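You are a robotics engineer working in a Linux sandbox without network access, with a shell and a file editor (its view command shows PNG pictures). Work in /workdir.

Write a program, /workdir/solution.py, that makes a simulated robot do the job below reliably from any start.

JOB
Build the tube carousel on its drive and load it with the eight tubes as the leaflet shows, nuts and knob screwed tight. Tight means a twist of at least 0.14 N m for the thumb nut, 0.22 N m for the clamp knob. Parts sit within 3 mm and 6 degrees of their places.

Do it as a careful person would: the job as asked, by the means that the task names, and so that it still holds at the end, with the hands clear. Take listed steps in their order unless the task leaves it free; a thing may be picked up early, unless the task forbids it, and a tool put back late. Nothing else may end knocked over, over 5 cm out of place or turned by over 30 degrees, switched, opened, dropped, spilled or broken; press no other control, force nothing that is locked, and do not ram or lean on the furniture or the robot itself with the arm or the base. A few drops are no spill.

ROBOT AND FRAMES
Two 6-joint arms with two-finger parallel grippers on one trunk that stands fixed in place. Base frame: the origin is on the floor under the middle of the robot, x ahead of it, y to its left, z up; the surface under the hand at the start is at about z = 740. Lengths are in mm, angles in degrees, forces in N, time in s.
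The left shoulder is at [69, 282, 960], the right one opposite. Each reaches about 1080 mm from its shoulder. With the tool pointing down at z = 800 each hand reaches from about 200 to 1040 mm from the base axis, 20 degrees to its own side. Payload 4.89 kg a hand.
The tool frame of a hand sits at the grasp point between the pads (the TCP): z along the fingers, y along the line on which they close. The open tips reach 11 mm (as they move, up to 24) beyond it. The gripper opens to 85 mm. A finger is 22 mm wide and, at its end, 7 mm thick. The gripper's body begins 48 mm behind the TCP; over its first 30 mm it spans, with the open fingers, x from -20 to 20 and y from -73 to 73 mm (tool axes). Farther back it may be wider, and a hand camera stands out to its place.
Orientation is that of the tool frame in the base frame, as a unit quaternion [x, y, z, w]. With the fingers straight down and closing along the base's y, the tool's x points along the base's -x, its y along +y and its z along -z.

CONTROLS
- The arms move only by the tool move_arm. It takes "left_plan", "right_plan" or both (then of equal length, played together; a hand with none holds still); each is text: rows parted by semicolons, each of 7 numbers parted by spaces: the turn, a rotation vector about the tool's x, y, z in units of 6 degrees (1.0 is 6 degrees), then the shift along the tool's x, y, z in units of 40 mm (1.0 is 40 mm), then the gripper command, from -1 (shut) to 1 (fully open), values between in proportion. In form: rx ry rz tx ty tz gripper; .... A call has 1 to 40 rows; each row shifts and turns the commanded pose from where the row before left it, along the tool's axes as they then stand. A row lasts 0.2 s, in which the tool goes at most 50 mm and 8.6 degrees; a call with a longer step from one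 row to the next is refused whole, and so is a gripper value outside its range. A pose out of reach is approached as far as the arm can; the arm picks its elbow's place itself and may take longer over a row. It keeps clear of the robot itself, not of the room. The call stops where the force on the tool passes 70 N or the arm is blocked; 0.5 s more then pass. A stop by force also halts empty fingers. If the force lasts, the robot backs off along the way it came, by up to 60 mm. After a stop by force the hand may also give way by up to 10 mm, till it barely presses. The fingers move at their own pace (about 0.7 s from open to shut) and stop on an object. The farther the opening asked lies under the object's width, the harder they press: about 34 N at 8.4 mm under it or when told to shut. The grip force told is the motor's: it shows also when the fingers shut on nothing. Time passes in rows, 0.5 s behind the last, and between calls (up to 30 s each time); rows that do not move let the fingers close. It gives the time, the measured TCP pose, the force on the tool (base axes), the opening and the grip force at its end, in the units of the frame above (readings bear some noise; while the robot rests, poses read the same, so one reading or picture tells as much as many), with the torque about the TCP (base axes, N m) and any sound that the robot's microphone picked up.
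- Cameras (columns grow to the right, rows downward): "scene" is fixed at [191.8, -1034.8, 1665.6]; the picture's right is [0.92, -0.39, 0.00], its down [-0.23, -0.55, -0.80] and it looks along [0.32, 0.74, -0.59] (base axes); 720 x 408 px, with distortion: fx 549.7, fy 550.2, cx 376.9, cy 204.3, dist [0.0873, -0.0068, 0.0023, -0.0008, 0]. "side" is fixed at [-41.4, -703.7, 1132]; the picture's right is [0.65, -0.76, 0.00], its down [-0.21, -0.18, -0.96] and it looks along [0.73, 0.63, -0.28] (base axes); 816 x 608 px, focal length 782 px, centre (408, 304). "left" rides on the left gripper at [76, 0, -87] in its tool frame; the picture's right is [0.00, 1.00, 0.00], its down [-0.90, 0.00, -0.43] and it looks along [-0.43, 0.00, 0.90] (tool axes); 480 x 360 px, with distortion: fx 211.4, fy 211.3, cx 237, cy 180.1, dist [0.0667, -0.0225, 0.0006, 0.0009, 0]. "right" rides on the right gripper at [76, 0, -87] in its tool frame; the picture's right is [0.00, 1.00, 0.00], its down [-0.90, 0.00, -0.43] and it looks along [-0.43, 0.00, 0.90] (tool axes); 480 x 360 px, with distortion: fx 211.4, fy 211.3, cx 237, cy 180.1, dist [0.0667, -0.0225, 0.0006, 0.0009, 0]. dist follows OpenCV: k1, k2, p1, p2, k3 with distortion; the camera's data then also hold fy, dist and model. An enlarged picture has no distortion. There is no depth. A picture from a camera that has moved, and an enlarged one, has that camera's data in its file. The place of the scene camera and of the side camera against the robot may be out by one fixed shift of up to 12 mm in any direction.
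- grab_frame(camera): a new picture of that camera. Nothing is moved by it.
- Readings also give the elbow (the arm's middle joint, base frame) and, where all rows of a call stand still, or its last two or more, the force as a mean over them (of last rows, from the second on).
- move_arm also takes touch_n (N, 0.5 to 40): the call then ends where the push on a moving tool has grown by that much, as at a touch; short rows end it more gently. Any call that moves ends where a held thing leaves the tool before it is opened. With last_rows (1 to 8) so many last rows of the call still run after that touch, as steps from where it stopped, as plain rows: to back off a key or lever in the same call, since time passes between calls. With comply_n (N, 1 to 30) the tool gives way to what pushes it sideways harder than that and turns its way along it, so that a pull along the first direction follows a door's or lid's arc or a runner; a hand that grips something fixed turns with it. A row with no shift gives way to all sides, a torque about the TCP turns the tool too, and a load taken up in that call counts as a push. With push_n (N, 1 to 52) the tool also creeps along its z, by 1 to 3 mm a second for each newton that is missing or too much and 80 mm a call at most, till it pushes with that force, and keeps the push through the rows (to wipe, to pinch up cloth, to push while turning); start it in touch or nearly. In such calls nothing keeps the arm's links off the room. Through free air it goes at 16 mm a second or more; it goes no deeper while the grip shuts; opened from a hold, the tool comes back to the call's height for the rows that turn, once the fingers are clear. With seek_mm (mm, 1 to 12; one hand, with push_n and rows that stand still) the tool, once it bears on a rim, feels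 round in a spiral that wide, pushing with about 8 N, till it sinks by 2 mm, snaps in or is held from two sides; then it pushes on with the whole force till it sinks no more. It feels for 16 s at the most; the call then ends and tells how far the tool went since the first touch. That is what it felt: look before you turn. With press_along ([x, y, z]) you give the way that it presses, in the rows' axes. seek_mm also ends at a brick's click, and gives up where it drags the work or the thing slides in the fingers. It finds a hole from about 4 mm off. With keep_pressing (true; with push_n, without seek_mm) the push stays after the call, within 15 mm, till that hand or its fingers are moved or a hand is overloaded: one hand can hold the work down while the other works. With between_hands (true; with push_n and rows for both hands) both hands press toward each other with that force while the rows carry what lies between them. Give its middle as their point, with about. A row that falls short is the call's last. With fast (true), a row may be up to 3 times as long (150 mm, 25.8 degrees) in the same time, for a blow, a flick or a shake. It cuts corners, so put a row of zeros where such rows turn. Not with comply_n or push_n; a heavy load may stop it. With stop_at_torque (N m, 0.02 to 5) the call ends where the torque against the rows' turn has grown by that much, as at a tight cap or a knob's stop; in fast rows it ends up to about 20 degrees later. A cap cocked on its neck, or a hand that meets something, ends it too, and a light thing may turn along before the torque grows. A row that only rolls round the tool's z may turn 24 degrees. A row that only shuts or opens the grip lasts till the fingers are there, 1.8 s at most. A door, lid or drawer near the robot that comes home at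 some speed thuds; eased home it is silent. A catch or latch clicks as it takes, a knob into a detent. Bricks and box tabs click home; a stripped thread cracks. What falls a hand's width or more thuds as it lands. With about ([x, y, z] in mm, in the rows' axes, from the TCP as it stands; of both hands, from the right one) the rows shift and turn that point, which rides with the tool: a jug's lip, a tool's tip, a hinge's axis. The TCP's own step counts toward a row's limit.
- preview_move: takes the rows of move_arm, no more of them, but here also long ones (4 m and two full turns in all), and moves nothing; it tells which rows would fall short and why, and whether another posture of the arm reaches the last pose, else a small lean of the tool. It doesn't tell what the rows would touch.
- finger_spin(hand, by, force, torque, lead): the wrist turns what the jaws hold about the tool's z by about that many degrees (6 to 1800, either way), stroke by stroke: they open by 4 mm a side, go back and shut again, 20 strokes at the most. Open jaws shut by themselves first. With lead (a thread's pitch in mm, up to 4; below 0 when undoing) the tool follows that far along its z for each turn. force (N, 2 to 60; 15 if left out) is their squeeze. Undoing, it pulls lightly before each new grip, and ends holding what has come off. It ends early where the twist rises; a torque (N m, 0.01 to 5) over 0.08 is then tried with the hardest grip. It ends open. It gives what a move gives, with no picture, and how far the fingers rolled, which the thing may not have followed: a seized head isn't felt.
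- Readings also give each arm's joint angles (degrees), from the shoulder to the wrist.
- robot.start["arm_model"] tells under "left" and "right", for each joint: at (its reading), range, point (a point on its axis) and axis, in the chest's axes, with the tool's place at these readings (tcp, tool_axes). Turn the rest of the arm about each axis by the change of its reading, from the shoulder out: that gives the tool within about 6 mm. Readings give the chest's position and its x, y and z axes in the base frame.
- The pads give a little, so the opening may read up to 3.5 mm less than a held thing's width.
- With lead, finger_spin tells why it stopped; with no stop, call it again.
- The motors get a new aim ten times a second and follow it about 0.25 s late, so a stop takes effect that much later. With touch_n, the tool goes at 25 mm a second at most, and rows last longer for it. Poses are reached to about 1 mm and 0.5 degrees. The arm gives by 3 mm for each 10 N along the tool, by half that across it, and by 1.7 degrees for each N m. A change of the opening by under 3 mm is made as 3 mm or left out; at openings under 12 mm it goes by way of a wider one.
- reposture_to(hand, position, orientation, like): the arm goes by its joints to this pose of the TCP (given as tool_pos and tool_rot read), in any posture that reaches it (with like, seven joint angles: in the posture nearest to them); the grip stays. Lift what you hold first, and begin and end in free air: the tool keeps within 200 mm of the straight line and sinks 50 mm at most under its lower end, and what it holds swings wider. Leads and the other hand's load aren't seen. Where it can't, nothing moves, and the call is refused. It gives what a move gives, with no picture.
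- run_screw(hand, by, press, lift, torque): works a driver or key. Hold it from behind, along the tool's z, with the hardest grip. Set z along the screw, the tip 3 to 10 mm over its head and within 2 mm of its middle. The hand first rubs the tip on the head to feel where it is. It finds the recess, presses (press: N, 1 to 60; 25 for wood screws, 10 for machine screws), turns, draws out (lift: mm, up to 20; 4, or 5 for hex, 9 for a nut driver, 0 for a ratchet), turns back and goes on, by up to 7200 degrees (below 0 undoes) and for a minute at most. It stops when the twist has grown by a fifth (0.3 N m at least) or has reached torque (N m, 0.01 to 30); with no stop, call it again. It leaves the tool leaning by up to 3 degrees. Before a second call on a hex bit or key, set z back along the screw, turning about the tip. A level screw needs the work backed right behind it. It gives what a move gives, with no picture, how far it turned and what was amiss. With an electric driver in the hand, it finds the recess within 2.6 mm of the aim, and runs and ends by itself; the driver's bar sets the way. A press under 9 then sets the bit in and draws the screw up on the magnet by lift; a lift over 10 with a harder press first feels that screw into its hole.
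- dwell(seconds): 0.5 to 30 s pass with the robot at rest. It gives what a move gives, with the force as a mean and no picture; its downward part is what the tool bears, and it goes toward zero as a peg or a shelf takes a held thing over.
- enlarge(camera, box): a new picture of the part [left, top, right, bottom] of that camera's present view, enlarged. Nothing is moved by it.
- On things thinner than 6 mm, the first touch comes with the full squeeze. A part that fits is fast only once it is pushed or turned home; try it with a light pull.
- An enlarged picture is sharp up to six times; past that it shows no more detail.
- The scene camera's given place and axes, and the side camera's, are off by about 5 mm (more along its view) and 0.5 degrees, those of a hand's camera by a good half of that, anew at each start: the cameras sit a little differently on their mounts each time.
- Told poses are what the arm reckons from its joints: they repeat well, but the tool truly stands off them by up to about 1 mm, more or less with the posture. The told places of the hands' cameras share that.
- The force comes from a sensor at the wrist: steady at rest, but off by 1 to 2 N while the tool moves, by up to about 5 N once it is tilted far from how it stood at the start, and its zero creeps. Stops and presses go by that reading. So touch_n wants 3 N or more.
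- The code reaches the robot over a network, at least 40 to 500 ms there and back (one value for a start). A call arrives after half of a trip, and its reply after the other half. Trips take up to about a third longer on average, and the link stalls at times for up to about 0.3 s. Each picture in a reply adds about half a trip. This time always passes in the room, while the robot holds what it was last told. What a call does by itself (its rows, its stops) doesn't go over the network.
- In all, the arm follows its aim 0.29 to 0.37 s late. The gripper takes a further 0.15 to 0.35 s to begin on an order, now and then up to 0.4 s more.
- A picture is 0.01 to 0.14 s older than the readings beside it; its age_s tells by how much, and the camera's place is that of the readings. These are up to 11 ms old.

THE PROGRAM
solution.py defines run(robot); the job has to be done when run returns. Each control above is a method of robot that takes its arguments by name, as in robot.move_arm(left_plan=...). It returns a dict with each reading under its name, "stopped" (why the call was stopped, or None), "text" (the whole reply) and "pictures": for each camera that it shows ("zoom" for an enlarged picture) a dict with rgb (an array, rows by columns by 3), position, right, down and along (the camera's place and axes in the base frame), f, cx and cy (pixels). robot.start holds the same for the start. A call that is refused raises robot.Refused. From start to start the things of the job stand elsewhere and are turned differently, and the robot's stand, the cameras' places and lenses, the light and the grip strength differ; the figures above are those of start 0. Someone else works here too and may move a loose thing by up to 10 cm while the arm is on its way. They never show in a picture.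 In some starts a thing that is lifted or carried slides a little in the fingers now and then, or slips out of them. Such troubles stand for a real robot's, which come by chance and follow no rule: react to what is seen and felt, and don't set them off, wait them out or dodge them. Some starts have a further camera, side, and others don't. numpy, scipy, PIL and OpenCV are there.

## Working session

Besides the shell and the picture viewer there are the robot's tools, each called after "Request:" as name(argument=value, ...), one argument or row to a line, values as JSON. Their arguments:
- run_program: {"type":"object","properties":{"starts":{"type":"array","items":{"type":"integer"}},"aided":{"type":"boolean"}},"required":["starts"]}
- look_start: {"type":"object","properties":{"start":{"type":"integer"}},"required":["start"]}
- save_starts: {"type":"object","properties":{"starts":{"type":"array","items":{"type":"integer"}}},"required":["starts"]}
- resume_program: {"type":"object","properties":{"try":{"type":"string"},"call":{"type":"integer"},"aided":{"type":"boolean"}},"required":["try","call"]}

Start 0 reads:
clock: 0.0
left_tool_pos: [551.0, 318.4, 1068.3]
left_tool_rot: [0.0, 1.0, 0.0, 0.0]
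left_force: [0.0, 0.0, 0.0]
left_ft_torque: [0.0, 0.0, 0.0]
left_width: 85.2
left_finger_force: 0.0
left_joint angles: [-3.8, -0.2, 0.0, 101.2, 101.0, 90.0, -3.8]
left_elbow: [59.2, 412.8, 1384.9]
right_tool_pos: [545.6, -129.0, 1054.1]
right_tool_rot: [0.0, 1.0, 0.0, 0.0]
right_force: [0.0, 0.0, 0.0]
right_ft_torque: [0.0, 0.0, 0.0]
right_width: 85.2
right_finger_force: 0.1
right_joint angles: [17.2, 9.1, 0.0, 93.3, 102.3, 90.0, 17.2]
right_elbow: [121.9, -392.9, 1379.9]
chest position: [-0.1, -0.0, 959.9]
chest axes: [[1.0, 0.0, 0.0], [0.0, 1.0, 0.0], [0.0, 0.0, 1.0]]
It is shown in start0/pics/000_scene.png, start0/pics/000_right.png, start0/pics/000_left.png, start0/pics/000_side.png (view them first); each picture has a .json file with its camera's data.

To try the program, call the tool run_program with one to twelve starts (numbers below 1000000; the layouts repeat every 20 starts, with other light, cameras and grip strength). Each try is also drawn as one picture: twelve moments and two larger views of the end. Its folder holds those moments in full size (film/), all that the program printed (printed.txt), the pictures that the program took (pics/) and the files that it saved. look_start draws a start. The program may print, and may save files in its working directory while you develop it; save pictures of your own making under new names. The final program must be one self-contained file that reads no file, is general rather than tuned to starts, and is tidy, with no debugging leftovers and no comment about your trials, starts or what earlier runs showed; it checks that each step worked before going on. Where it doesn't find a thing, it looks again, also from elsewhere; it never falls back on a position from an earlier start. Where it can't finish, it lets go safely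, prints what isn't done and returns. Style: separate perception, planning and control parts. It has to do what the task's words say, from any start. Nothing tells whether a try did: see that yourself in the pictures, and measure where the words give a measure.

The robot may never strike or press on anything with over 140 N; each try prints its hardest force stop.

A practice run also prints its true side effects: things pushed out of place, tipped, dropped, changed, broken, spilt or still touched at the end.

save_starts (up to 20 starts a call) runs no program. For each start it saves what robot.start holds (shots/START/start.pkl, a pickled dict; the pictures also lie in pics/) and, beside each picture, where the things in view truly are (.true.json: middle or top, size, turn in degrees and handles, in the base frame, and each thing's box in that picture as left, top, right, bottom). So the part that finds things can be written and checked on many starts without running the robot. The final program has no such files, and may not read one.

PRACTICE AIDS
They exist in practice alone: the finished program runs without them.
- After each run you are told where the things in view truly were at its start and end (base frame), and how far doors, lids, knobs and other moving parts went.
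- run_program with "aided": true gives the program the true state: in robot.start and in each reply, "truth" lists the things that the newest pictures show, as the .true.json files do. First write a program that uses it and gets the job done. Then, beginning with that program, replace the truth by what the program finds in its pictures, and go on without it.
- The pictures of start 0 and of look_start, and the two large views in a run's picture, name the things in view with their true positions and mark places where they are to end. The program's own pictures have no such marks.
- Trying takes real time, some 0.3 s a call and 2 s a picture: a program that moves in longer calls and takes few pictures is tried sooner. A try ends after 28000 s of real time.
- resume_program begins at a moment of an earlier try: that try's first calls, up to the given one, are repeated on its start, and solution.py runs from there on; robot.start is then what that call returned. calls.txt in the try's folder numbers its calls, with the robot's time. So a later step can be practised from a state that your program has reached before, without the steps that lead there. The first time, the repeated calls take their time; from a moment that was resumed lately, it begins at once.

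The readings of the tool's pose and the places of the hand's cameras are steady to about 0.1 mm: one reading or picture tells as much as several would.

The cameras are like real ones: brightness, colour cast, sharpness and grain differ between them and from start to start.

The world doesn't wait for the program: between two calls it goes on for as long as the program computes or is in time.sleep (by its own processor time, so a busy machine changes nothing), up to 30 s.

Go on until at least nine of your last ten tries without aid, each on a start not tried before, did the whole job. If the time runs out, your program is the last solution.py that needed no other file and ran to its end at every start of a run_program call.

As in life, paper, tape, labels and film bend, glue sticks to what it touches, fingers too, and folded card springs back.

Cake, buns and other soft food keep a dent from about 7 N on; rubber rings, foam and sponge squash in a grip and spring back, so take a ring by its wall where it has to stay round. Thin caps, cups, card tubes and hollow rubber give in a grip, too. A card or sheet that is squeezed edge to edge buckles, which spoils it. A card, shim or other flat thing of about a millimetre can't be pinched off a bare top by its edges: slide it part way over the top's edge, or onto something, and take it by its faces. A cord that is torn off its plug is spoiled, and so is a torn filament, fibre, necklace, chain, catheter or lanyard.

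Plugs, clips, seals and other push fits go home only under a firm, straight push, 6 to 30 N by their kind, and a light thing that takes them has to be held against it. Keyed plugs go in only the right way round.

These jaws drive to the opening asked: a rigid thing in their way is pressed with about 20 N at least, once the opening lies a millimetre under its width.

```bash
cd /workdir; ls -laR . | head -50; cat start0/pics/*.json; nproc; free -g; python3 -V
```

```text
.:
total 16
drwxr-xr-x  4 agent agent 4096 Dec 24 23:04 .
drwxr-xr-x 22 root  root  4096 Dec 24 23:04 ..
drwxr-xr-x  2 agent agent 4096 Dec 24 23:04 pics
drwxr-xr-x  3 agent agent 4096 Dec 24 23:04 start0

./pics:
total 8
drwxr-xr-x 2 agent agent 4096 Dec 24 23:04 .
drwxr-xr-x 4 agent agent 4096 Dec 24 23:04 ..

./start0:
total 12
drwxr-xr-x 3 agent agent 4096 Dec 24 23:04 .
drwxr-xr-x 4 agent agent 4096 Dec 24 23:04 ..
drwxr-xr-x 2 agent agent 4096 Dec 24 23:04 pics

./start0/pics:
total 1460
drwxr-xr-x 2 agent agent   4096 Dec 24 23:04 .
drwxr-xr-x 3 agent agent   4096 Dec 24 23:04 ..
-rw-r--r-- 1 agent agent    267 Jan  1  1970 000_left.json
-rw-r--r-- 1 agent agent 207307 Jan  1  1970 000_left.png
-rw-r--r-- 1 agent agent    273 Jan  1  1970 000_right.json
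-rw-r--r-- 1 agent agent 245077 Jan  1  1970 000_right.png
-rw-r--r-- 1 agent agent    277 Jan  1  1970 000_scene.json
-rw-r--r-- 1 agent agent 377208 Jan  1  1970 000_scene.png
-rw-r--r-- 1 agent agent    196 Jan  1  1970 000_side.json
-rw-r--r-- 1 agent agent 634057 Jan  1  1970 000_side.png
{"position": [474.8, 318.7, 1155.1], "right": [0.0, 1.0, -0.0007], "down": [0.902, 0.0004, 0.4317], "along": [0.4317, -0.0006, -0.902], "f": 211.4, "cx": 237.0, "cy": 180.1, "fy": 211.3, "dist": [0.0667, -0.0225, 0.0006, 0.0009, 0], "model": "radial", "age_s": 0.033}{"position": [468.4, -128.6, 1140.5], "right": [-0.0005, 1.0, -0.0001], "down": [0.9018, 0.0005, 0.4322], "along": [0.4322, 0.0001, -0.9018], "f": 211.4, "cx": 237.0, "cy": 180.1, "fy": 211.3, "dist": [0.0667, -0.0225, 0.0006, 0.0009, 0], "model": "radial", "age_s": 0.018}{"position": [191.8, -1034.8, 1665.6], "right": [0.9189, -0.3944, 0.0], "down": [-0.2346, -0.5467, -0.8038], "along": [0.3171, 0.7386, -0.5949], "f": 549.7, "cx": 376.9, "cy": 204.3, "fy": 550.2, "dist": [0.0873, -0.0068, 0.0023, -0.0008, 0], "model": "radial", "age_s": 0.039}{"position": [-41.4, -703.7, 1132.0], "right": [0.651, -0.7591, 0.0], "down": [-0.2091, -0.1793, -0.9613], "along": [0.7297, 0.6258, -0.2754], "f": 781.7, "cx": 408.0, "cy": 304.0, "age_s": 0.031}2
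               total        used        free      shared  buff/cache   available
Mem:               3           0           3           0           0           3
Swap:              0           0           0
Python 3.13.15
```

View /workdir/start0/pics/000_scene.png

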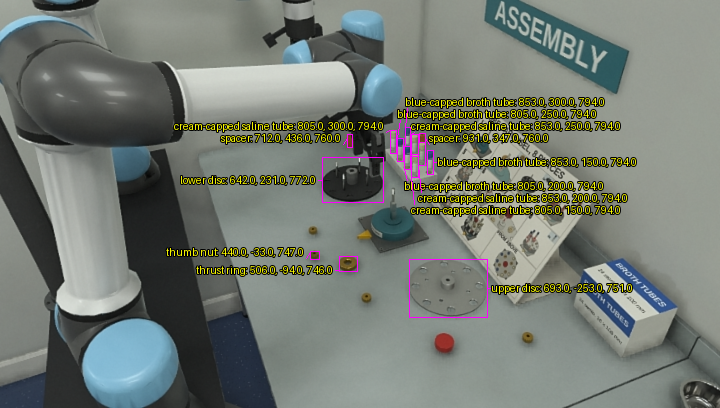

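View /workdir/start0/pics/000_right.png

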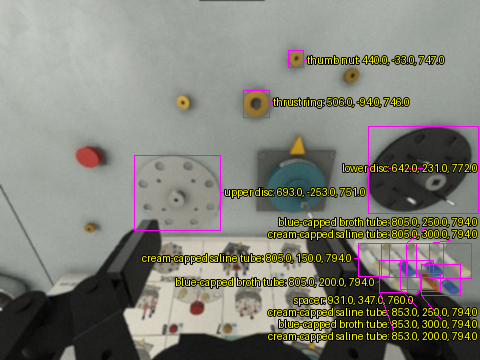

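View /workdir/start0/pics/000_left.png

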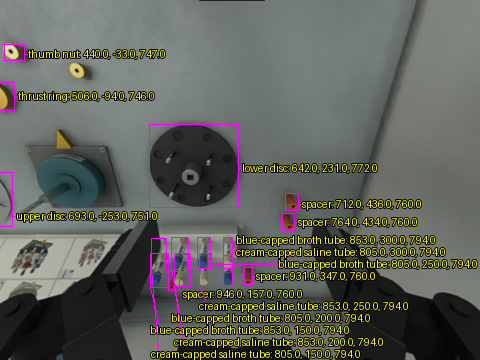

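View /workdir/start0/pics/000_side.png

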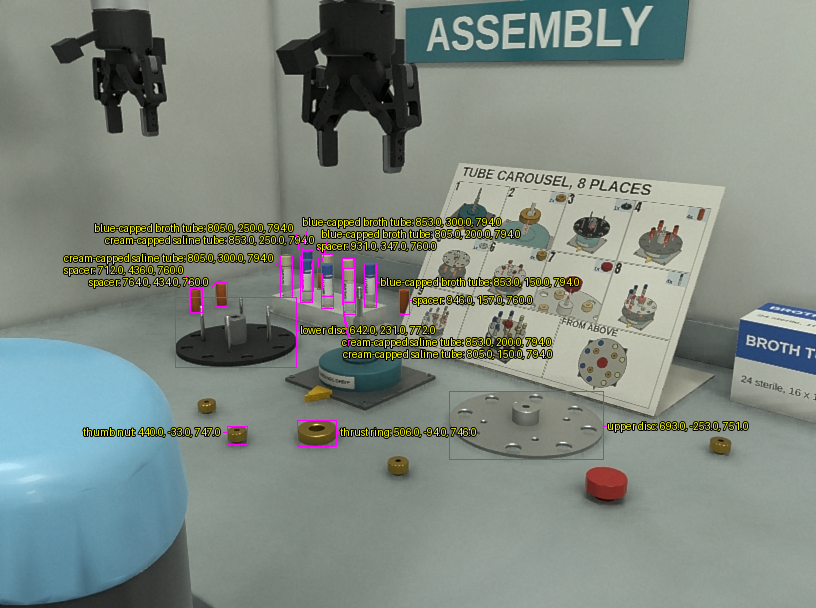

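Request:
save_starts(
  starts=[0,1,2,3,4,5,6,7,8,9,10,11,12,13,14,15,16,17,18,19],
)

```text
shots/0: start.pkl, pics/000_scene.true.json, pics/000_right.true.json, pics/000_left.true.json, pics/000_side.true.json
shots/1: start.pkl, pics/000_scene.true.json, pics/000_right.true.json, pics/000_left.true.json, pics/000_side.true.json
shots/2: start.pkl, pics/000_scene.true.json, pics/000_right.true.json, pics/000_left.true.json, pics/000_side.true.json
shots/3: start.pkl, pics/000_scene.true.json, pics/000_right.true.json, pics/000_left.true.json, pics/000_side.true.json
shots/4: start.pkl, pics/000_scene.true.json, pics/000_right.true.json, pics/000_left.true.json, pics/000_side.true.json
shots/5: start.pkl, pics/000_scene.true.json, pics/000_right.true.json, pics/000_left.true.json, pics/000_side.true.json
shots/6: start.pkl, pics/000_scene.true.json, pics/000_right.true.json, pics/000_left.true.json, pics/000_side.true.json
shots/7: start.pkl, pics/000_scene.true.json, pics/000_right.true.json, pics/000_left.true.json, pics/000_side.true.json
shots/8: start.pkl, pics/000_scene.true.json, pics/000_right.true.json, pics/000_left.true.json, pics/000_side.true.json
shots/9: start.pkl, pics/000_scene.true.json, pics/000_right.true.json, pics/000_left.true.json, pics/000_side.true.json
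shots/10: start.pkl, pics/000_scene.true.json, pics/000_right.true.json, pics/000_left.true.json, pics/000_side.true.json
shots/11: start.pkl, pics/000_scene.true.json, pics/000_right.true.json, pics/000_left.true.json, pics/000_side.true.json
shots/12: start.pkl, pics/000_scene.true.json, pics/000_right.true.json, pics/000_left.true.json, pics/000_side.true.json
shots/13: start.pkl, pics/000_scene.true.json, pics/000_right.true.json, pics/000_left.true.json, pics/000_side.true.json
shots/14: start.pkl, pics/000_scene.true.json, pics/000_right.true.json, pics/000_left.true.json, pics/000_side.true.json
shots/15: start.pkl, pics/000_scene.true.json, pics/000_right.true.json, pics/000_left.true.json, pics/000_side.true.json
shots/16: start.pkl, pics/000_scene.true.json, pics/000_right.true.json, pics/000_left.true.json, pics/000_side.true.json
shots/17: start.pkl, pics/000_scene.true.json, pics/000_right.true.json, pics/000_left.true.json, pics/000_side.true.json
shots/18: start.pkl, pics/000_scene.true.json, pics/000_right.true.json, pics/000_left.true.json, pics/000_side.true.json
shots/19: start.pkl, pics/000_scene.true.json, pics/000_right.true.json, pics/000_left.true.json, pics/000_side.true.json
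```

```bash
cd /workdir; ls -R shots/0 shots/1; for f in shots/0/pics/*.true.json; do echo $f; cat $f; echo; done; python3 -c "
import pickle
d=pickle.load(open('shots/0/start.pkl','rb'))
for k,v in d.items():
    if k=='pictures':
        for c,p in v.items(): print(c,{a:(b.shape if hasattr(b,'shape') and a=='rgb' else b) for a,b in p.items()})
    else: print(k,repr(v))
"; pip list 2>/dev/null
```

```text
shots/0:
pics
start.pkl

shots/0/pics:
000_left.json
000_left.png
000_left.true.json
000_right.json
000_right.png
000_right.true.json
000_scene.json
000_scene.png
000_scene.true.json
000_side.json
000_side.png
000_side.true.json

shots/1:
pics
start.pkl

shots/1/pics:
000_left.json
000_left.png
000_left.true.json
000_right.json
000_right.png
000_right.true.json
000_scene.json
000_scene.png
000_scene.true.json
000_side.json
000_side.png
000_side.true.json
shots/0/pics/000_left.true.json
{"time_s": 0.0, "things": [{"name": "thrust ring", "centre": [506.0, -94.0, 746.0], "size": [44.0, 44.0, 12.0], "yaw": -76.0, "tilt": 0, "foot_top_z": [740.0, 752.0], "box": [-7, 82, 14, 110]}, {"name": "lower disc", "centre": [642.0, 231.0, 772.0], "size": [180.0, 180.0, 64.0], "yaw": -94.0, "tilt": 0, "foot_top_z": [740.0, 804.0], "box": [149, 124, 238, 207]}, {"name": "upper disc", "centre": [693.0, -253.0, 751.0], "size": [180.0, 180.0, 22.0], "yaw": -90.0, "tilt": 0, "foot_top_z": [740.0, 762.0], "box": [-7, 172, 12, 226]}, {"name": "spacer", "centre": [764.0, 434.0, 760.0], "size": [18.0, 18.0, 40.0], "yaw": 144.0, "tilt": 0, "foot_top_z": [740.0, 780.0], "box": [282, 213, 294, 230]}, {"name": "spacer", "centre": [946.0, 157.0, 760.0], "size": [18.0, 18.0, 40.0], "yaw": 164.0, "tilt": 0, "foot_top_z": [740.0, 780.0], "box": [168, 271, 179, 290]}, {"name": "spacer", "centre": [712.0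, 436.0, 760.0], "size": [18.0, 18.0, 40.0], "yaw": -96.0, "tilt": 0, "foot_top_z": [740.0, 780.0], "box": [285, 193, 298, 210]}, {"name": "spacer", "centre": [931.0, 347.0, 760.0], "size": [18.0, 18.0, 40.0], "yaw": -76.0, "tilt": 0, "foot_top_z": [740.0, 780.0], "box": [244, 267, 252, 284]}, {"name": "cream-capped saline tube", "centre": [805.0, 300.0, 794.0], "size": [18.0, 18.0, 100.0], "yaw": -90.0, "tilt": 0, "foot_top_z": [744.0, 844.0], "box": [223, 237, 232, 268]}, {"name": "cream-capped saline tube", "centre": [853.0, 250.0, 794.0], "size": [18.0, 18.0, 100.0], "yaw": -90.0, "tilt": 0, "foot_top_z": [744.0, 844.0], "box": [199, 253, 211, 285]}, {"name": "blue-capped broth tube", "centre": [805.0, 200.0, 794.0], "size": [18.0, 18.0, 100.0], "yaw": -90.0, "tilt": 0, "foot_top_z": [744.0, 844.0], "box": [171, 237, 188, 269]}, {"name": "blue-capped broth tube", "centre": [853.0, 150.0, 794.0], "size": [18.0, 18.0, 100.0], "yaw": -90.0, "tilt": 0, "foot_top_z": [744.0, 844.0], "box": [150, 253, 168, 287]}, {"name": "blue-capped broth tube", "centre": [805.0, 250.0, 794.0], "size": [18.0, 18.0, 100.0], "yaw": -90.0, "tilt": 0, "foot_top_z": [744.0, 844.0], "box": [197, 237, 210, 268]}, {"name": "blue-capped broth tube", "centre": [853.0, 300.0, 794.0], "size": [18.0, 18.0, 100.0], "yaw": -90.0, "tilt": 0, "foot_top_z": [744.0, 844.0], "box": [223, 255, 232, 285]}, {"name": "cream-capped saline tube", "centre": [853.0, 200.0, 794.0], "size": [18.0, 18.0, 100.0], "yaw": -90.0, "tilt": 0, "foot_top_z": [744.0, 844.0], "box": [174, 253, 190, 286]}, {"name": "cream-capped saline tube", "centre": [805.0, 150.0, 794.0], "size": [18.0, 18.0, 100.0], "yaw": -90.0, "tilt": 0, "foot_top_z": [744.0, 844.0], "box": [151, 238, 166, 269]}, {"name": "thumb nut", "centre": [440.0, -33.0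, 747.0], "size": [22.0, 22.0, 14.0], "yaw": 14.0, "tilt": 0, "foot_top_z": [740.0, 754.0], "box": [4, 44, 24, 60]}]}
shots/0/pics/000_right.true.json
{"time_s": 0.0, "things": [{"name": "thrust ring", "centre": [506.0, -94.0, 746.0], "size": [44.0, 44.0, 12.0], "yaw": -76.0, "tilt": 0, "foot_top_z": [740.0, 752.0], "box": [243, 90, 269, 117]}, {"name": "lower disc", "centre": [642.0, 231.0, 772.0], "size": [180.0, 180.0, 64.0], "yaw": -94.0, "tilt": 0, "foot_top_z": [740.0, 804.0], "box": [368, 126, 478, 213]}, {"name": "upper disc", "centre": [693.0, -253.0, 751.0], "size": [180.0, 180.0, 22.0], "yaw": -90.0, "tilt": 0, "foot_top_z": [740.0, 762.0], "box": [134, 155, 220, 230]}, {"name": "spacer", "centre": [764.0, 434.0, 760.0], "size": [18.0, 18.0, 40.0], "yaw": 144.0, "tilt": 0, "foot_top_z": [740.0, 780.0]}, {"name": "spacer", "centre": [946.0, 157.0, 760.0], "size": [18.0, 18.0, 40.0], "yaw": 164.0, "tilt": 0, "foot_top_z": [740.0, 780.0]}, {"name": "spacer", "centre": [712.0, 436.0, 760.0], "size": [18.0, 18.0, 40.0], "yaw": -96.0, "tilt": 0, "foot_top_z": [740.0, 780.0]}, {"name": "spacer", "centre": [931.0, 347.0, 760.0], "size": [18.0, 18.0, 40.0], "yaw": -76.0, "tilt": 0, "foot_top_z": [740.0, 780.0], "box": [420, 273, 440, 291]}, {"name": "cream-capped saline tube", "centre": [805.0, 300.0, 794.0], "size": [18.0, 18.0, 100.0], "yaw": -90.0, "tilt": 0, "foot_top_z": [744.0, 844.0], "box": [429, 243, 471, 278]}, {"name": "cream-capped saline tube", "centre": [853.0, 250.0, 794.0], "size": [18.0, 18.0, 100.0], "yaw": -90.0, "tilt": 0, "foot_top_z": [744.0, 844.0], "box": [400, 260, 433, 289]}, {"name": "blue-capped broth tube", "centre": [805.0, 200.0, 794.0], "size": [18.0, 18.0, 100.0], "yaw": -90.0, "tilt": 0, "foot_top_z": [744.0, 844.0], "box": [381, 243,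 416, 277]}, {"name": "blue-capped broth tube", "centre": [853.0, 150.0, 794.0], "size": [18.0, 18.0, 100.0], "yaw": -90.0, "tilt": 0, "foot_top_z": [744.0, 844.0]}, {"name": "blue-capped broth tube", "centre": [805.0, 250.0, 794.0], "size": [18.0, 18.0, 100.0], "yaw": -90.0, "tilt": 0, "foot_top_z": [744.0, 844.0], "box": [406, 243, 443, 277]}, {"name": "blue-capped broth tube", "centre": [853.0, 300.0, 794.0], "size": [18.0, 18.0, 100.0], "yaw": -90.0, "tilt": 0, "foot_top_z": [744.0, 844.0], "box": [421, 264, 460, 295]}, {"name": "cream-capped saline tube", "centre": [853.0, 200.0, 794.0], "size": [18.0, 18.0, 100.0], "yaw": -90.0, "tilt": 0, "foot_top_z": [744.0, 844.0], "box": [379, 260, 407, 292]}, {"name": "cream-capped saline tube", "centre": [805.0, 150.0, 794.0], "size": [18.0, 18.0, 100.0], "yaw": -90.0, "tilt": 0, "foot_top_z": [744.0, 844.0], "box": [358, 243, 389, 276]}, {"name": "thumb nut", "centre": [440.0, -33.0, 747.0], "size": [22.0, 22.0, 14.0], "yaw": 14.0, "tilt": 0, "foot_top_z": [740.0, 754.0], "box": [288, 50, 303, 67]}]}
shots/0/pics/000_scene.true.json
{"time_s": 0.0, "things": [{"name": "thrust ring", "centre": [506.0, -94.0, 746.0], "size": [44.0, 44.0, 12.0], "yaw": -76.0, "tilt": 0, "foot_top_z": [740.0, 752.0], "box": [339, 256, 357, 271]}, {"name": "lower disc", "centre": [642.0, 231.0, 772.0], "size": [180.0, 180.0, 64.0], "yaw": -94.0, "tilt": 0, "foot_top_z": [740.0, 804.0], "box": [322, 157, 383, 202]}, {"name": "upper disc", "centre": [693.0, -253.0, 751.0], "size": [180.0, 180.0, 22.0], "yaw": -90.0, "tilt": 0, "foot_top_z": [740.0, 762.0], "box": [409, 259, 487, 317]}, {"name": "spacer", "centre": [764.0, 434.0, 760.0], "size": [18.0, 18.0, 40.0], "yaw": 144.0, "tilt": 0, "foot_top_z": [740.0, 780.0]}, {"name": "spacer", "centre":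 [946.0, 157.0, 760.0], "size": [18.0, 18.0, 40.0], "yaw": 164.0, "tilt": 0, "foot_top_z": [740.0, 780.0]}, {"name": "spacer", "centre": [712.0, 436.0, 760.0], "size": [18.0, 18.0, 40.0], "yaw": -96.0, "tilt": 0, "foot_top_z": [740.0, 780.0], "box": [347, 134, 352, 147]}, {"name": "spacer", "centre": [931.0, 347.0, 760.0], "size": [18.0, 18.0, 40.0], "yaw": -76.0, "tilt": 0, "foot_top_z": [740.0, 780.0], "box": [419, 133, 425, 142]}, {"name": "cream-capped saline tube", "centre": [805.0, 300.0, 794.0], "size": [18.0, 18.0, 100.0], "yaw": -90.0, "tilt": 0, "foot_top_z": [744.0, 844.0], "box": [390, 130, 396, 153]}, {"name": "cream-capped saline tube", "centre": [853.0, 250.0, 794.0], "size": [18.0, 18.0, 100.0], "yaw": -90.0, "tilt": 0, "foot_top_z": [744.0, 844.0], "box": [411, 134, 418, 156]}, {"name": "blue-capped broth tube", "centre": [805.0, 200.0, 794.0], "size": [18.0, 18.0, 100.0], "yaw": -90.0, "tilt": 0, "foot_top_z": [744.0, 844.0], "box": [404, 146, 410, 169]}, {"name": "blue-capped broth tube", "centre": [853.0, 150.0, 794.0], "size": [18.0, 18.0, 100.0], "yaw": -90.0, "tilt": 0, "foot_top_z": [744.0, 844.0], "box": [427, 150, 433, 174]}, {"name": "blue-capped broth tube", "centre": [805.0, 250.0, 794.0], "size": [18.0, 18.0, 100.0], "yaw": -90.0, "tilt": 0, "foot_top_z": [744.0, 844.0], "box": [397, 138, 403, 161]}, {"name": "blue-capped broth tube", "centre": [853.0, 300.0, 794.0], "size": [18.0, 18.0, 100.0], "yaw": -90.0, "tilt": 0, "foot_top_z": [744.0, 844.0], "box": [405, 127, 410, 146]}, {"name": "cream-capped saline tube", "centre": [853.0, 200.0, 794.0], "size": [18.0, 18.0, 100.0], "yaw": -90.0, "tilt": 0, "foot_top_z": [744.0, 844.0], "box": [418, 142, 425, 165]}, {"name": "cream-capped saline tube", "centre": [805.0, 150.0, 794.0], "size": [18.0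, 18.0, 100.0], "yaw": -90.0, "tilt": 0, "foot_top_z": [744.0, 844.0], "box": [411, 154, 418, 177]}, {"name": "thumb nut", "centre": [440.0, -33.0, 747.0], "size": [22.0, 22.0, 14.0], "yaw": 14.0, "tilt": 0, "foot_top_z": [740.0, 754.0], "box": [310, 251, 319, 259]}]}
shots/0/pics/000_side.true.json
{"time_s": 0.0, "things": [{"name": "thrust ring", "centre": [506.0, -94.0, 746.0], "size": [44.0, 44.0, 12.0], "yaw": -76.0, "tilt": 0, "foot_top_z": [740.0, 752.0], "box": [297, 420, 336, 446]}, {"name": "lower disc", "centre": [642.0, 231.0, 772.0], "size": [180.0, 180.0, 64.0], "yaw": -94.0, "tilt": 0, "foot_top_z": [740.0, 804.0], "box": [175, 297, 296, 367]}, {"name": "upper disc", "centre": [693.0, -253.0, 751.0], "size": [180.0, 180.0, 22.0], "yaw": -90.0, "tilt": 0, "foot_top_z": [740.0, 762.0], "box": [449, 391, 603, 459]}, {"name": "spacer", "centre": [764.0, 434.0, 760.0], "size": [18.0, 18.0, 40.0], "yaw": 144.0, "tilt": 0, "foot_top_z": [740.0, 780.0], "box": [215, 282, 227, 306]}, {"name": "spacer", "centre": [946.0, 157.0, 760.0], "size": [18.0, 18.0, 40.0], "yaw": 164.0, "tilt": 0, "foot_top_z": [740.0, 780.0], "box": [399, 289, 409, 314]}, {"name": "spacer", "centre": [712.0, 436.0, 760.0], "size": [18.0, 18.0, 40.0], "yaw": -96.0, "tilt": 0, "foot_top_z": [740.0, 780.0], "box": [190, 288, 202, 312]}, {"name": "spacer", "centre": [931.0, 347.0, 760.0], "size": [18.0, 18.0, 40.0], "yaw": -76.0, "tilt": 0, "foot_top_z": [740.0, 780.0], "box": [317, 273, 322, 289]}, {"name": "cream-capped saline tube", "centre": [805.0, 300.0, 794.0], "size": [18.0, 18.0, 100.0], "yaw": -90.0, "tilt": 0, "foot_top_z": [744.0, 844.0], "box": [280, 255, 292, 297]}, {"name": "cream-capped saline tube", "centre": [853.0, 250.0, 794.0], "size": [18.0, 18.0, 100.0], "yaw": -90.0, "tilt":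 0, "foot_top_z": [744.0, 844.0], "box": [321, 254, 333, 296]}, {"name": "blue-capped broth tube", "centre": [805.0, 200.0, 794.0], "size": [18.0, 18.0, 100.0], "yaw": -90.0, "tilt": 0, "foot_top_z": [744.0, 844.0], "box": [321, 263, 333, 308]}, {"name": "blue-capped broth tube", "centre": [853.0, 150.0, 794.0], "size": [18.0, 18.0, 100.0], "yaw": -90.0, "tilt": 0, "foot_top_z": [744.0, 844.0], "box": [364, 263, 376, 307]}, {"name": "blue-capped broth tube", "centre": [805.0, 250.0, 794.0], "size": [18.0, 18.0, 100.0], "yaw": -90.0, "tilt": 0, "foot_top_z": [744.0, 844.0], "box": [300, 259, 312, 302]}, {"name": "blue-capped broth tube", "centre": [853.0, 300.0, 794.0], "size": [18.0, 18.0, 100.0], "yaw": -90.0, "tilt": 0, "foot_top_z": [744.0, 844.0], "box": [302, 250, 313, 291]}, {"name": "cream-capped saline tube", "centre": [853.0, 200.0, 794.0], "size": [18.0, 18.0, 100.0], "yaw": -90.0, "tilt": 0, "foot_top_z": [744.0, 844.0], "box": [342, 258, 354, 302]}, {"name": "cream-capped saline tube", "centre": [805.0, 150.0, 794.0], "size": [18.0, 18.0, 100.0], "yaw": -90.0, "tilt": 0, "foot_top_z": [744.0, 844.0], "box": [343, 268, 355, 314]}, {"name": "thumb nut", "centre": [440.0, -33.0, 747.0], "size": [22.0, 22.0, 14.0], "yaw": 14.0, "tilt": 0, "foot_top_z": [740.0, 754.0], "box": [227, 426, 247, 444]}]}
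stopped None
text 'clock: 0.0\nleft_tool_pos: [551.0, 318.4, 1068.3]\nleft_tool_rot: [0.0, 1.0, 0.0, 0.0]\nleft_force: [0.0, 0.0, 0.0]\nleft_ft_torque: [0.0, 0.0, 0.0]\nleft_width: 85.2\nleft_finger_force: 0.0\nleft_joint angles: [-3.8, -0.2, 0.0, 101.2, 101.0, 90.0, -3.8]\nleft_elbow: [59.2, 412.8, 1384.9]\nright_tool_pos: [545.6, -129.0, 1054.1]\nright_tool_rot: [0.0, 1.0, 0.0, 0.0]\nright_force: [0.0, 0.0, 0.0]\nright_ft_torque: [0.0, 0.0, 0.0]\nright_width: 85.2\nright_finger_force: 0.1\nright_joint angles: [17.2, 9.1, 0.0, 93.3, 102.3, 90.0, 17.2]\nright_elbow: [121.9, -392.9, 1379.9]\nchest position: [-0.1, -0.0, 959.9]\nchest axes: [[1.0, 0.0, 0.0], [0.0, 1.0, 0.0], [0.0, 0.0, 1.0]]'
clock 0.0
left_tool_pos [551.0, 318.4, 1068.3]
left_tool_rot [0.0, 1.0, 0.0, 0.0]
left_force [0.0, 0.0, 0.0]
left_ft_torque [0.0, 0.0, 0.0]
left_width 85.2
left_finger_force 0.0
left_joint angles [-3.8, -0.2, 0.0, 101.2, 101.0, 90.0, -3.8]
left_elbow [59.2, 412.8, 1384.9]
right_tool_pos [545.6, -129.0, 1054.1]
right_tool_rot [0.0, 1.0, 0.0, 0.0]
right_force [0.0, 0.0, 0.0]
right_ft_torque [0.0, 0.0, 0.0]
right_width 85.2
right_finger_force 0.1
right_joint angles [17.2, 9.1, 0.0, 93.3, 102.3, 90.0, 17.2]
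right_elbow [121.9, -392.9, 1379.9]
chest position [-0.1, -0.0, 959.9]
chest axes [[1.0, 0.0, 0.0], [0.0, 1.0, 0.0], [0.0, 0.0, 1.0]]
scene {'position': array([  191.8, -1034.8,  1665.6]), 'right': array([ 0.9189, -0.3944,  0.    ]), 'down': array([-0.2346, -0.5467, -0.8038]), 'along': array([ 0.3171,  0.7386, -0.5949]), 'f': 549.7, 'cx': 376.9, 'cy': 204.3, 'fy': 550.2, 'dist': array([ 0.0873, -0.0068,  0.0023, -0.0008,  0.    ]), 'model': 'radial', 'age_s': 0.039, 'rgb': (408, 720, 3)}
right {'position': array([ 468.4, -128.6, 1140.5]), 'right': array([-5.e-04,  1.e+00, -1.e-04]), 'down': array([9.018e-01, 5.000e-04, 4.322e-01]), 'along': array([ 4.322e-01,  1.000e-04, -9.018e-01]), 'f': 211.4, 'cx': 237.0, 'cy': 180.1, 'fy': 211.3, 'dist': array([ 0.0667, -0.0225,  0.0006,  0.0009,  0.    ]), 'model': 'radial', 'age_s': 0.018, 'rgb': (360, 480, 3)}
left {'position': array([ 474.8,  318.7, 1155.1]), 'right': array([ 0.e+00,  1.e+00, -7.e-04]), 'down': array([9.020e-01, 4.000e-04, 4.317e-01]), 'along': array([ 4.317e-01, -6.000e-04, -9.020e-01]), 'f': 211.4, 'cx': 237.0, 'cy': 180.1, 'fy': 211.3, 'dist': array([ 0.0667, -0.0225,  0.0006,  0.0009,  0.    ]), 'model': 'radial', 'age_s': 0.033, 'rgb': (360, 480, 3)}
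side {'position': array([ -41.4, -703.7, 1132. ]), 'right': array([ 0.651 , -0.7591,  0.    ]), 'down': array([-0.2091, -0.1793, -0.9613]), 'along': array([ 0.7297,  0.6258, -0.2754]), 'f': 781.7, 'cx': 408.0, 'cy': 304.0, 'age_s': 0.031, 'rgb': (608, 816, 3)}
arm_model {'left': {'at': [-3.79, -0.18, 0.0, 101.16, 100.96, 89.99, -3.79], 'range': [[-170.0, 170.0], [-95.0, 112.0], [0.0, 0.0], [2.0, 164.0], [-66.0, 273.0], [-170.0, 170.0], [-175.0, 175.0]], 'point': [[60.0, 420.0, 0.0], [69.1, 282.3, 0.0], [69.1, 282.3, 0.0], [59.1, 412.9, 425.0], [443.1, 438.3, 350.4], [451.5, 311.6, 350.4], [551.3, 318.2, 250.4]], 'axis': [[0.0, 0.0, -1.0], [-0.0661, 0.9978, 0.0], [0.0, 0.0, 0.0], [-0.0661, 0.9978, 0.0], [0.0661, -0.9978, 0.0], [0.9978, 0.0661, -0.0002], [0.0002, 0.0003, 1.0]], 'slides': [False, False, False, False, False, False, False], 'tcp': [551.2, 318.2, 108.3], 'tool_axes': [[-1.0, 0.0001, 0.0002], [0.0001, 1.0, -0.0003], [-0.0002, -0.0003, -1.0]]}, 'right': {'at': [17.24, 9.05, 0.0, 93.27, 102.34, 90.0, 17.22], 'range': [[-170.0, 170.0], [-95.0, 112.0], [0.0, 0.0], [2.0, 164.0], [-66.0, 273.0], [-170.0, 170.0], [-175.0, 175.0]], 'point': [[60.0, -420.0, 0.0], [19.1, -288.2, 0.0], [19.1, -288.2, 0.0], [121.8, -393.5, 419.7], [487.6, -280.0, 336.1], [449.9, -158.7, 336.1], [545.5, -129.1, 236.1]], 'axis': [[0.0, 0.0, 1.0], [-0.2963, 0.9551, 0.0], [0.0, 0.0, 0.0], [-0.2963, 0.9551, 0.0], [0.2963, -0.9551, 0.0], [-0.9551, -0.2963, -0.0004], [0.0004, 0.0002, -1.0]], 'slides': [False, False, False, False, False, False, False], 'tcp': [545.5, -129.0, 94.1], 'tool_axes': [[-1.0, -0.0004, -0.0004], [-0.0004, 1.0, 0.0002], [0.0004, 0.0002, -1.0]]}}
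```

```bash
cd /workdir; python3 -c "
import pickle, json, glob, numpy as np, cv2
for s in range(20):
    d=pickle.load(open(f'shots/{s}/start.pkl','rb'))
    print(s, list(d['pictures']), d['left_tool_pos'], d['right_tool_pos'], d['left_tool_rot'], d['right_tool_rot'], d['chest position'])
    T={}
    for f in glob.glob(f'shots/{s}/pics/*.true.json'):
        for t in json.load(open(f))['things']:
            T[(t['name'],tuple(t['centre']))]=t
    for k in sorted(T):
        t=T[k]
        print('    ',t['name'],t['centre'],t['yaw'],t['tilt'], t['size'] if s==1 else '', {a:b for a,b in t.items() if a not in ('name','centre','yaw','tilt','size','box','foot_top_z')} or '')
" | head -220; python3 -c "import cv2, scipy, numpy, PIL; print(cv2.__version__, scipy.__version__, numpy.__version__, PIL.__version__)"
```

```text
0 ['scene', 'right', 'left', 'side'] [551.0, 318.4, 1068.3] [545.6, -129.0, 1054.1] [0.0, 1.0, 0.0, 0.0] [0.0, 1.0, 0.0, 0.0] [-0.1, -0.0, 959.9]
     blue-capped broth tube [805.0, 200.0, 794.0] -90.0 0  
     blue-capped broth tube [805.0, 250.0, 794.0] -90.0 0  
     blue-capped broth tube [853.0, 150.0, 794.0] -90.0 0  
     blue-capped broth tube [853.0, 300.0, 794.0] -90.0 0  
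     cream-capped saline tube [805.0, 150.0, 794.0] -90.0 0  
     cream-capped saline tube [805.0, 300.0, 794.0] -90.0 0  
     cream-capped saline tube [853.0, 200.0, 794.0] -90.0 0  
     cream-capped saline tube [853.0, 250.0, 794.0] -90.0 0  
     lower disc [642.0, 231.0, 772.0] -94.0 0  
     spacer [712.0, 436.0, 760.0] -96.0 0  
     spacer [764.0, 434.0, 760.0] 144.0 0  
     spacer [931.0, 347.0, 760.0] -76.0 0  
     spacer [946.0, 157.0, 760.0] 164.0 0  
     thrust ring [506.0, -94.0, 746.0] -76.0 0  
     thumb nut [440.0, -33.0, 747.0] 14.0 0  
     upper disc [693.0, -253.0, 751.0] -90.0 0  
1 ['scene', 'right', 'left', 'side'] [590.1, 381.7, 1053.8] [549.1, -113.1, 1083.2] [0.0, 1.0, 0.0, 0.0] [0.0, 1.0, 0.001, 0.0] [-0.1, -0.0, 960.1]
     blue-capped broth tube [805.0, 250.0, 794.0] -90.0 0 [18.0, 18.0, 100.0] 
     blue-capped broth tube [805.0, 300.0, 794.0] -90.0 0 [18.0, 18.0, 100.0] 
     blue-capped broth tube [853.0, 200.0, 794.0] -90.0 0 [18.0, 18.0, 100.0] 
     blue-capped broth tube [853.0, 350.0, 794.0] -90.0 0 [18.0, 18.0, 100.0] 
     cream-capped saline tube [805.0, 200.0, 794.0] -90.0 0 [18.0, 18.0, 100.0] 
     cream-capped saline tube [805.0, 350.0, 794.0] -90.0 0 [18.0, 18.0, 100.0] 
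     cream-capped saline tube [853.0, 250.0, 794.0] -90.0 0 [18.0, 18.0, 100.0] 
     cream-capped saline tube [853.0, 300.0, 794.0] -90.0 0 [18.0, 18.0, 100.0] 
     lower disc [660.0, 285.0, 772.0] -101.0 0 [180.0, 180.0, 64.0] 
     spacer [514.0, -19.0, 760.0] 47.0 0 [18.0, 18.0, 40.0] 
     spacer [594.0, 422.0, 760.0] 50.0 0 [18.0, 18.0, 40.0] 
     spacer [702.0, 555.0, 760.0] -98.0 0 [18.0, 18.0, 40.0] 
     spacer [995.0, 331.0, 760.0] -46.0 0 [18.0, 18.0, 40.0] 
     thrust ring [425.0, 25.0, 746.0] -40.0 0 [44.0, 44.0, 12.0] 
     thumb nut [561.0, -45.0, 747.0] 22.0 0 [22.0, 22.0, 14.0] 
     upper disc [697.0, -173.0, 751.0] -91.0 0 [180.0, 180.0, 22.0] 
2 ['scene', 'right', 'left', 'side'] [501.2, 506.0, 1141.1] [559.8, 21.4, 1059.4] [0.0, 1.0, -0.001, 0.0] [0.0, 1.0, 0.0, 0.0] [0.1, 0.2, 960.1]
     blue-capped broth tube [805.0, 250.0, 794.0] -90.0 0  
     blue-capped broth tube [805.0, 300.0, 794.0] -90.0 0  
     blue-capped broth tube [853.0, 200.0, 794.0] -90.0 0  
     blue-capped broth tube [853.0, 350.0, 794.0] -90.0 0  
     cream-capped saline tube [805.0, 200.0, 794.0] -90.0 0  
     cream-capped saline tube [805.0, 350.0, 794.0] -90.0 0  
     cream-capped saline tube [853.0, 250.0, 794.0] -90.0 0  
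     cream-capped saline tube [853.0, 300.0, 794.0] -90.0 0  
     lower disc [671.0, 250.0, 772.0] -92.0 0  
     spacer [503.0, 111.0, 760.0] 129.0 0  
     spacer [635.0, 521.0, 760.0] -32.0 0  
     spacer [703.0, 410.0, 760.0] 137.0 0  
     spacer [908.0, 440.0, 760.0] -71.0 0  
     thrust ring [487.0, 322.0, 746.0] -108.0 0  
     thumb nut [737.0, -294.0, 747.0] -80.0 0  
     upper disc [717.0, -159.0, 751.0] -87.0 0  
3 ['scene', 'right', 'left', 'side'] [501.7, 414.9, 1089.6] [559.0, -39.5, 1078.6] [0.0, 1.0, 0.0, 0.0] [-0.001, 1.0, 0.0, 0.0] [-0.2, 0.1, 960.0]
     blue-capped broth tube [755.0, 200.0, 794.0] -90.0 0  
     blue-capped broth tube [755.0, 250.0, 794.0] -90.0 0  
     blue-capped broth tube [803.0, 150.0, 794.0] -90.0 0  
     blue-capped broth tube [803.0, 300.0, 794.0] -90.0 0  
     cream-capped saline tube [755.0, 150.0, 794.0] -90.0 0  
     cream-capped saline tube [755.0, 300.0, 794.0] -90.0 0  
     cream-capped saline tube [803.0, 200.0, 794.0] -90.0 0  
     cream-capped saline tube [803.0, 250.0, 794.0] -90.0 0  
     lower disc [583.0, 230.0, 772.0] -88.0 0  
     spacer [446.0, 94.0, 760.0] -78.0 0  
     spacer [504.0, 429.0, 760.0] -160.0 0  
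     spacer [665.0, 367.0, 760.0] -96.0 0  
     spacer [827.0, 423.0, 760.0] 158.0 0  
     thrust ring [604.0, 420.0, 746.0] 156.0 0  
     thumb nut [469.0, -253.0, 747.0] 26.0 0  
     upper disc [643.0, -233.0, 751.0] -76.0 0  
4 ['scene', 'right', 'left', 'side'] [506.7, 390.3, 1092.8] [543.8, -134.1, 1139.6] [0.0, 1.0, 0.0, 0.0] [0.0, 1.0, -0.001, -0.001] [0.1, 0.1, 960.0]
     blue-capped broth tube [755.0, 200.0, 794.0] -90.0 0  
     blue-capped broth tube [755.0, 250.0, 794.0] -90.0 0  
     blue-capped broth tube [803.0, 150.0, 794.0] -90.0 0  
     blue-capped broth tube [803.0, 300.0, 794.0] -90.0 0  
     cream-capped saline tube [755.0, 150.0, 794.0] -90.0 0  
     cream-capped saline tube [755.0, 300.0, 794.0] -90.0 0  
     cream-capped saline tube [803.0, 200.0, 794.0] -90.0 0  
     cream-capped saline tube [803.0, 250.0, 794.0] -90.0 0  
     lower disc [583.0, 189.0, 772.0] -76.0 0  
     spacer [388.0, 40.0, 760.0] -148.0 0  
     spacer [397.0, 285.0, 760.0] 77.0 0  
     spacer [680.0, 414.0, 760.0] -70.0 0  
     spacer [866.0, 141.0, 760.0] -105.0 0  
     thrust ring [410.0, -129.0, 746.0] 20.0 0  
     thumb nut [502.0, -185.0, 747.0] -155.0 0  
     upper disc [668.0, -424.0, 751.0] 3.0 0  
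5 ['scene', 'right', 'left', 'side'] [553.7, 370.6, 1121.2] [540.9, -146.4, 1100.1] [0.0, 1.0, 0.0, 0.0] [0.0, 1.0, 0.0, 0.0] [-0.1, 0.3, 960.0]
     blue-capped broth tube [755.0, 200.0, 794.0] -90.0 0  
     blue-capped broth tube [755.0, 250.0, 794.0] -90.0 0  
     blue-capped broth tube [803.0, 150.0, 794.0] -90.0 0  
     blue-capped broth tube [803.0, 300.0, 794.0] -90.0 0  
     cream-capped saline tube [755.0, 150.0, 794.0] -90.0 0  
     cream-capped saline tube [755.0, 300.0, 794.0] -90.0 0  
     cream-capped saline tube [803.0, 200.0, 794.0] -90.0 0  
     cream-capped saline tube [803.0, 250.0, 794.0] -90.0 0  
     lower disc [607.0, 208.0, 772.0] -85.0 0  
     spacer [446.0, 176.0, 760.0] 103.0 0  
     spacer [718.0, 67.0, 760.0] -123.0 0  
     spacer [885.0, 341.0, 760.0] -33.0 0  
     spacer [925.0, 163.0, 760.0] -34.0 0  
     thrust ring [591.0, 387.0, 746.0] 83.0 0  
     thumb nut [576.0, -369.0, 747.0] -139.0 0  
     upper disc [558.0, -225.0, 751.0] -89.0 0  
6 ['scene', 'right', 'left', 'side'] [453.8, 329.4, 1050.2] [546.1, -127.6, 1076.4] [0.0, 1.0, 0.001, 0.001] [0.0, 1.0, 0.0, 0.0] [-0.1, -0.0, 960.0]
     blue-capped broth tube [755.0, 200.0, 794.0] -90.0 0  
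     blue-capped broth tube [755.0, 250.0, 794.0] -90.0 0  
     blue-capped broth tube [803.0, 150.0, 794.0] -90.0 0  
     blue-capped broth tube [803.0, 300.0, 794.0] -90.0 0  
     cream-capped saline tube [755.0, 150.0, 794.0] -90.0 0  
     cream-capped saline tube [755.0, 300.0, 794.0] -90.0 0  
     cream-capped saline tube [803.0, 200.0, 794.0] -90.0 0  
     cream-capped saline tube [803.0, 250.0, 794.0] -90.0 0  
     lower disc [582.0, 218.0, 772.0] 155.0 0  
     spacer [434.0, 323.0, 760.0] -177.0 0  
     spacer [658.0, 433.0, 760.0] 139.0 0  
     spacer [766.0, 377.0, 760.0] 126.0 0  
     spacer [854.0, 392.0, 760.0] 105.0 0  
     thrust ring [399.0, 119.0, 746.0] -14.0 0  
     thumb nut [583.0, -387.0, 747.0] -170.0 0  
     upper disc [656.0, -239.0, 751.0] -93.0 0  
7 ['scene', 'right', 'left', 'side'] [491.3, 268.9, 1091.8] [539.5, -151.5, 1091.1] [0.0, 1.0, 0.0, -0.001] [0.0, 1.0, 0.0, 0.0] [-0.0, 0.1, 960.0]
     blue-capped broth tube [805.0, 250.0, 794.0] -90.0 0  
     blue-capped broth tube [805.0, 300.0, 794.0] -90.0 0  
     blue-capped broth tube [853.0, 200.0, 794.0] -90.0 0  
     blue-capped broth tube [853.0, 350.0, 794.0] -90.0 0  
     cream-capped saline tube [805.0, 200.0, 794.0] -90.0 0  
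     cream-capped saline tube [805.0, 350.0, 794.0] -90.0 0  
     cream-capped saline tube [853.0, 250.0, 794.0] -90.0 0  
     cream-capped saline tube [853.0, 300.0, 794.0] -90.0 0  
     lower disc [666.0, 254.0, 772.0] -90.0 0  
     spacer [451.0, 88.0, 760.0] -106.0 0  
     spacer [646.0, 386.0, 760.0] -119.0 0  
     spacer [793.0, 123.0, 760.0] 21.0 0  
     spacer [925.0, 435.0, 760.0] -80.0 0  
     thrust ring [527.0, 112.0, 746.0] 135.0 0  
     thumb nut [757.0, 73.0, 747.0] 54.0 0  
     upper disc [715.0, -150.0, 751.0] -81.0 0  
8 ['scene', 'right', 'left', 'side'] [673.9, 393.8, 1060.9] [654.9, -185.9, 1052.5] [0.0, 1.0, 0.0, -0.001] [0.0, 1.0, 0.0, 0.0] [-0.1, -0.1, 959.9]
     blue-capped broth tube [805.0, 200.0, 794.0] -90.0 0  
     blue-capped broth tube [805.0, 250.0, 794.0] -90.0 0  
     blue-capped broth tube [853.0, 150.0, 794.0] -90.0 0  
     blue-capped broth tube [853.0, 300.0, 794.0] -90.0 0  
     cream-capped saline tube [805.0, 150.0, 794.0] -90.0 0  
     cream-capped saline tube [805.0, 300.0, 794.0] -90.0 0  
     cream-capped saline tube [853.0, 200.0, 794.0] -90.0 0  
     cream-capped saline tube [853.0, 250.0, 794.0] -90.0 0  
     lower disc [636.0, 206.0, 772.0] -90.0 0  
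     spacer [447.0, 300.0, 760.0] 29.0 0  
     spacer [555.0, 368.0, 760.0] 26.0 0  
     spacer [649.0, 388.0, 760.0] 31.0 0  
     spacer [974.0, 71.0, 760.0] -56.0 0  
     thrust ring [457.0, -117.0, 746.0] 56.0 0  
     thumb nut [486.0, 0.0, 747.0] -141.0 0  
     upper disc [699.0, -195.0, 751.0] -83.0 0  
9 ['scene', 'right', 'left', 'side'] [561.8, 289.2, 1085.6] [524.6, -196.5, 1093.8] [0.0, 1.0, 0.0, 0.0] [0.0, 1.0, 0.001, 0.0] [0.0, -0.1, 960.0]
     blue-capped broth tube [755.0, 200.0, 794.0] -90.0 0  
     blue-capped broth tube [755.0, 250.0, 794.0] -90.0 0  
     blue-capped broth tube [803.0, 150.0, 794.0] -90.0 0  
     blue-capped broth tube [803.0, 300.0, 794.0] -90.0 0  
     cream-capped saline tube [755.0, 150.0, 794.0] -90.0 0  
     cream-capped saline tube [755.0, 300.0, 794.0] -90.0 0  
     cream-capped saline tube [803.0, 200.0, 794.0] -90.0 0  
     cream-capped saline tube [803.0, 250.0, 794.0] -90.0 0  
     lower disc [612.0, 240.0, 772.0] -96.0 0  
     spacer [393.0, 87.0, 760.0] 55.0 0  
     spacer [394.0, 175.0, 760.0] 164.0 0  
     spacer [421.0, 16.0, 760.0] 30.0 0  
     spacer [636.0, 478.0, 760.0] 90.0 0  
     thrust ring [369.0, -37.0, 746.0] -8.0 0  
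     thumb nut [608.0, -436.0, 747.0] 163.0 0  
     upper disc [624.0, -205.0, 751.0] -93.0 0  
10 ['scene', 'right', 'left', 'side'] [419.9, 371.1, 1076.4] [560.4, -19.4, 1072.4] [0.0, 1.0, -0.001, 0.0] [0.0, 1.0, 0.0, 0.0] [-0.0, 0.1, 960.0]
     blue-capped broth tube [755.0, 200.0, 794.0] -90.0 0  
     blue-capped broth tube [755.0, 250.0, 794.0] -90.0 0  
     blue-capped broth tube [803.0, 150.0, 794.0] -90.0 0  
     blue-capped broth tube [803.0, 300.0, 794.0] -90.0 0  
     cream-capped saline tube [755.0, 150.0, 794.0] -90.0 0  
     cream-capped saline tube [755.0, 300.0, 794.0] -90.0 0  
     cream-capped saline tube [803.0, 200.0, 794.0] -90.0 0  
     cream-capped saline tube [803.0, 250.0, 794.0] -90.0 0  
     lower disc [623.0, 187.0, 772.0] -86.0 0  
     spacer [489.0, 204.0, 760.0] -7.0 0  
     spacer [528.0, 351.0, 760.0] -34.0 0  
     spacer [584.0, 391.0, 760.0] 76.0 0  
     spacer [860.0, 436.0, 760.0] 108.0 0  
     thrust ring [408.0, 153.0, 746.0] -165.0 0  
     thumb nut [672.0, -124.0, 747.0] 94.0 0  
     upper disc [594.0, -271.0, 751.0] -1.0 0  
11 ['scene', 'right', 'left', 'side'] [592.6, 387.6, 1143.3] [541.8, -145.8, 1082.3] [0.0, 1.0, 0.0, 0.0] [0.0, 1.0, 0.0, 0.0] [-0.0, 0.1, 959.9]
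     blue-capped broth tube [805.0, 200.0, 794.0] -90.0 0  
     blue-capped broth tube [805.0, 250.0, 794.0] -90.0 0  
     blue-capped broth tube [853.0, 150.0, 794.0] -90.0 0  
     blue-capped broth tube [853.0, 300.0, 794.0] -90.0 0  
     cream-capped saline tube [805.0, 150.0, 794.0] -90.0 0  
     cream-capped saline tube [805.0, 300.0, 794.0] -90.0 0  
     cream-capped saline tube [853.0, 200.0, 794.0] -90.0 0  
     cream-capped saline tube [853.0, 250.0, 794.0] -90.0 0  
     lower disc [666.0, 186.0, 772.0] -82.0 0  
     spacer [518.0, 142.0, 760.0] -14.0 0  
     spacer [578.0, 327.0, 760.0] -159.0 0  
     spacer [756.0, 322.0, 760.0] 79.0 0  
     spacer [943.0, 246.0, 760.0] 134.0 0  
     thrust ring [753.0, -95.0, 746.0] 71.0 0  
     thumb nut [528.0, -53.0, 747.0] 59.0 0  
     upper disc [663.0, -257.0, 751.0] 168.0 0  
12 ['scene', 'right', 'left', 'side'] [593.3, 309.0, 1061.1] [545.9, -126.8, 1118.8] [0.0, 1.0, 0.0, 0.001] [0.0, 1.0, 0.0, 0.0] [0.2, 0.0, 960.0]
     blue-capped broth tube [755.0, 200.0, 794.0] -90.0 0  
     blue-capped broth tube [755.0, 250.0, 794.0] -90.0 0  
     blue-capped broth tube [803.0, 150.0, 794.0] -90.0 0  
     blue-capped broth tube [803.0, 300.0, 794.0] -90.0 0  
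     cream-capped saline tube [755.0, 150.0, 794.0] -90.0 0  
     cream-capped saline tube [755.0, 300.0, 794.0] -90.0 0  
     cream-capped saline tube [803.0, 200.0, 794.0] -90.0 0  
     cream-capped saline tube [803.0, 250.0, 794.0] -90.0 0  
     lower disc [579.0, 180.0, 772.0] 151.0 0  
     spacer [484.0, 7.0, 760.0] 106.0 0  
     spacer [569.0, 451.0, 760.0] -145.0 0  
     spacer [585.0, 341.0, 760.0] -148.0 0  
     spacer [890.0, 326.0, 760.0] 96.0 0  
     thrust ring [378.0, 99.0, 746.0] 21.0 0  
     thumb nut [579.0, -407.0, 747.0] 64.0 0  
4.12.0 1.16.1 2.3.5 12.3.0Exception ignored on flushing sys.stdout:
BrokenPipeError: [Errno 32] Broken pipe
```

```bash
cd /workdir; mkdir -p view; python3 -c "
import pickle, json, glob, numpy as np, cv2
for k in range(2):
  rows=[]
  for r in range(5):
    row=[]
    for c in range(2):
        s=k*10+r*2+c
        d=pickle.load(open(f'shots/{s}/start.pkl','rb'))
        im=np.hstack([d['pictures']['right']['rgb'],d['pictures']['left']['rgb']]).copy()
        cv2.putText(im,str(s),(5,25),0,0.9,(255,0,0),2)
        row.append(im)
    rows.append(np.hstack(row))
  cv2.imwrite(f'view/hands{k}.png',np.vstack(rows)[:,:,::-1])
"
```

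```text
(no output)
```

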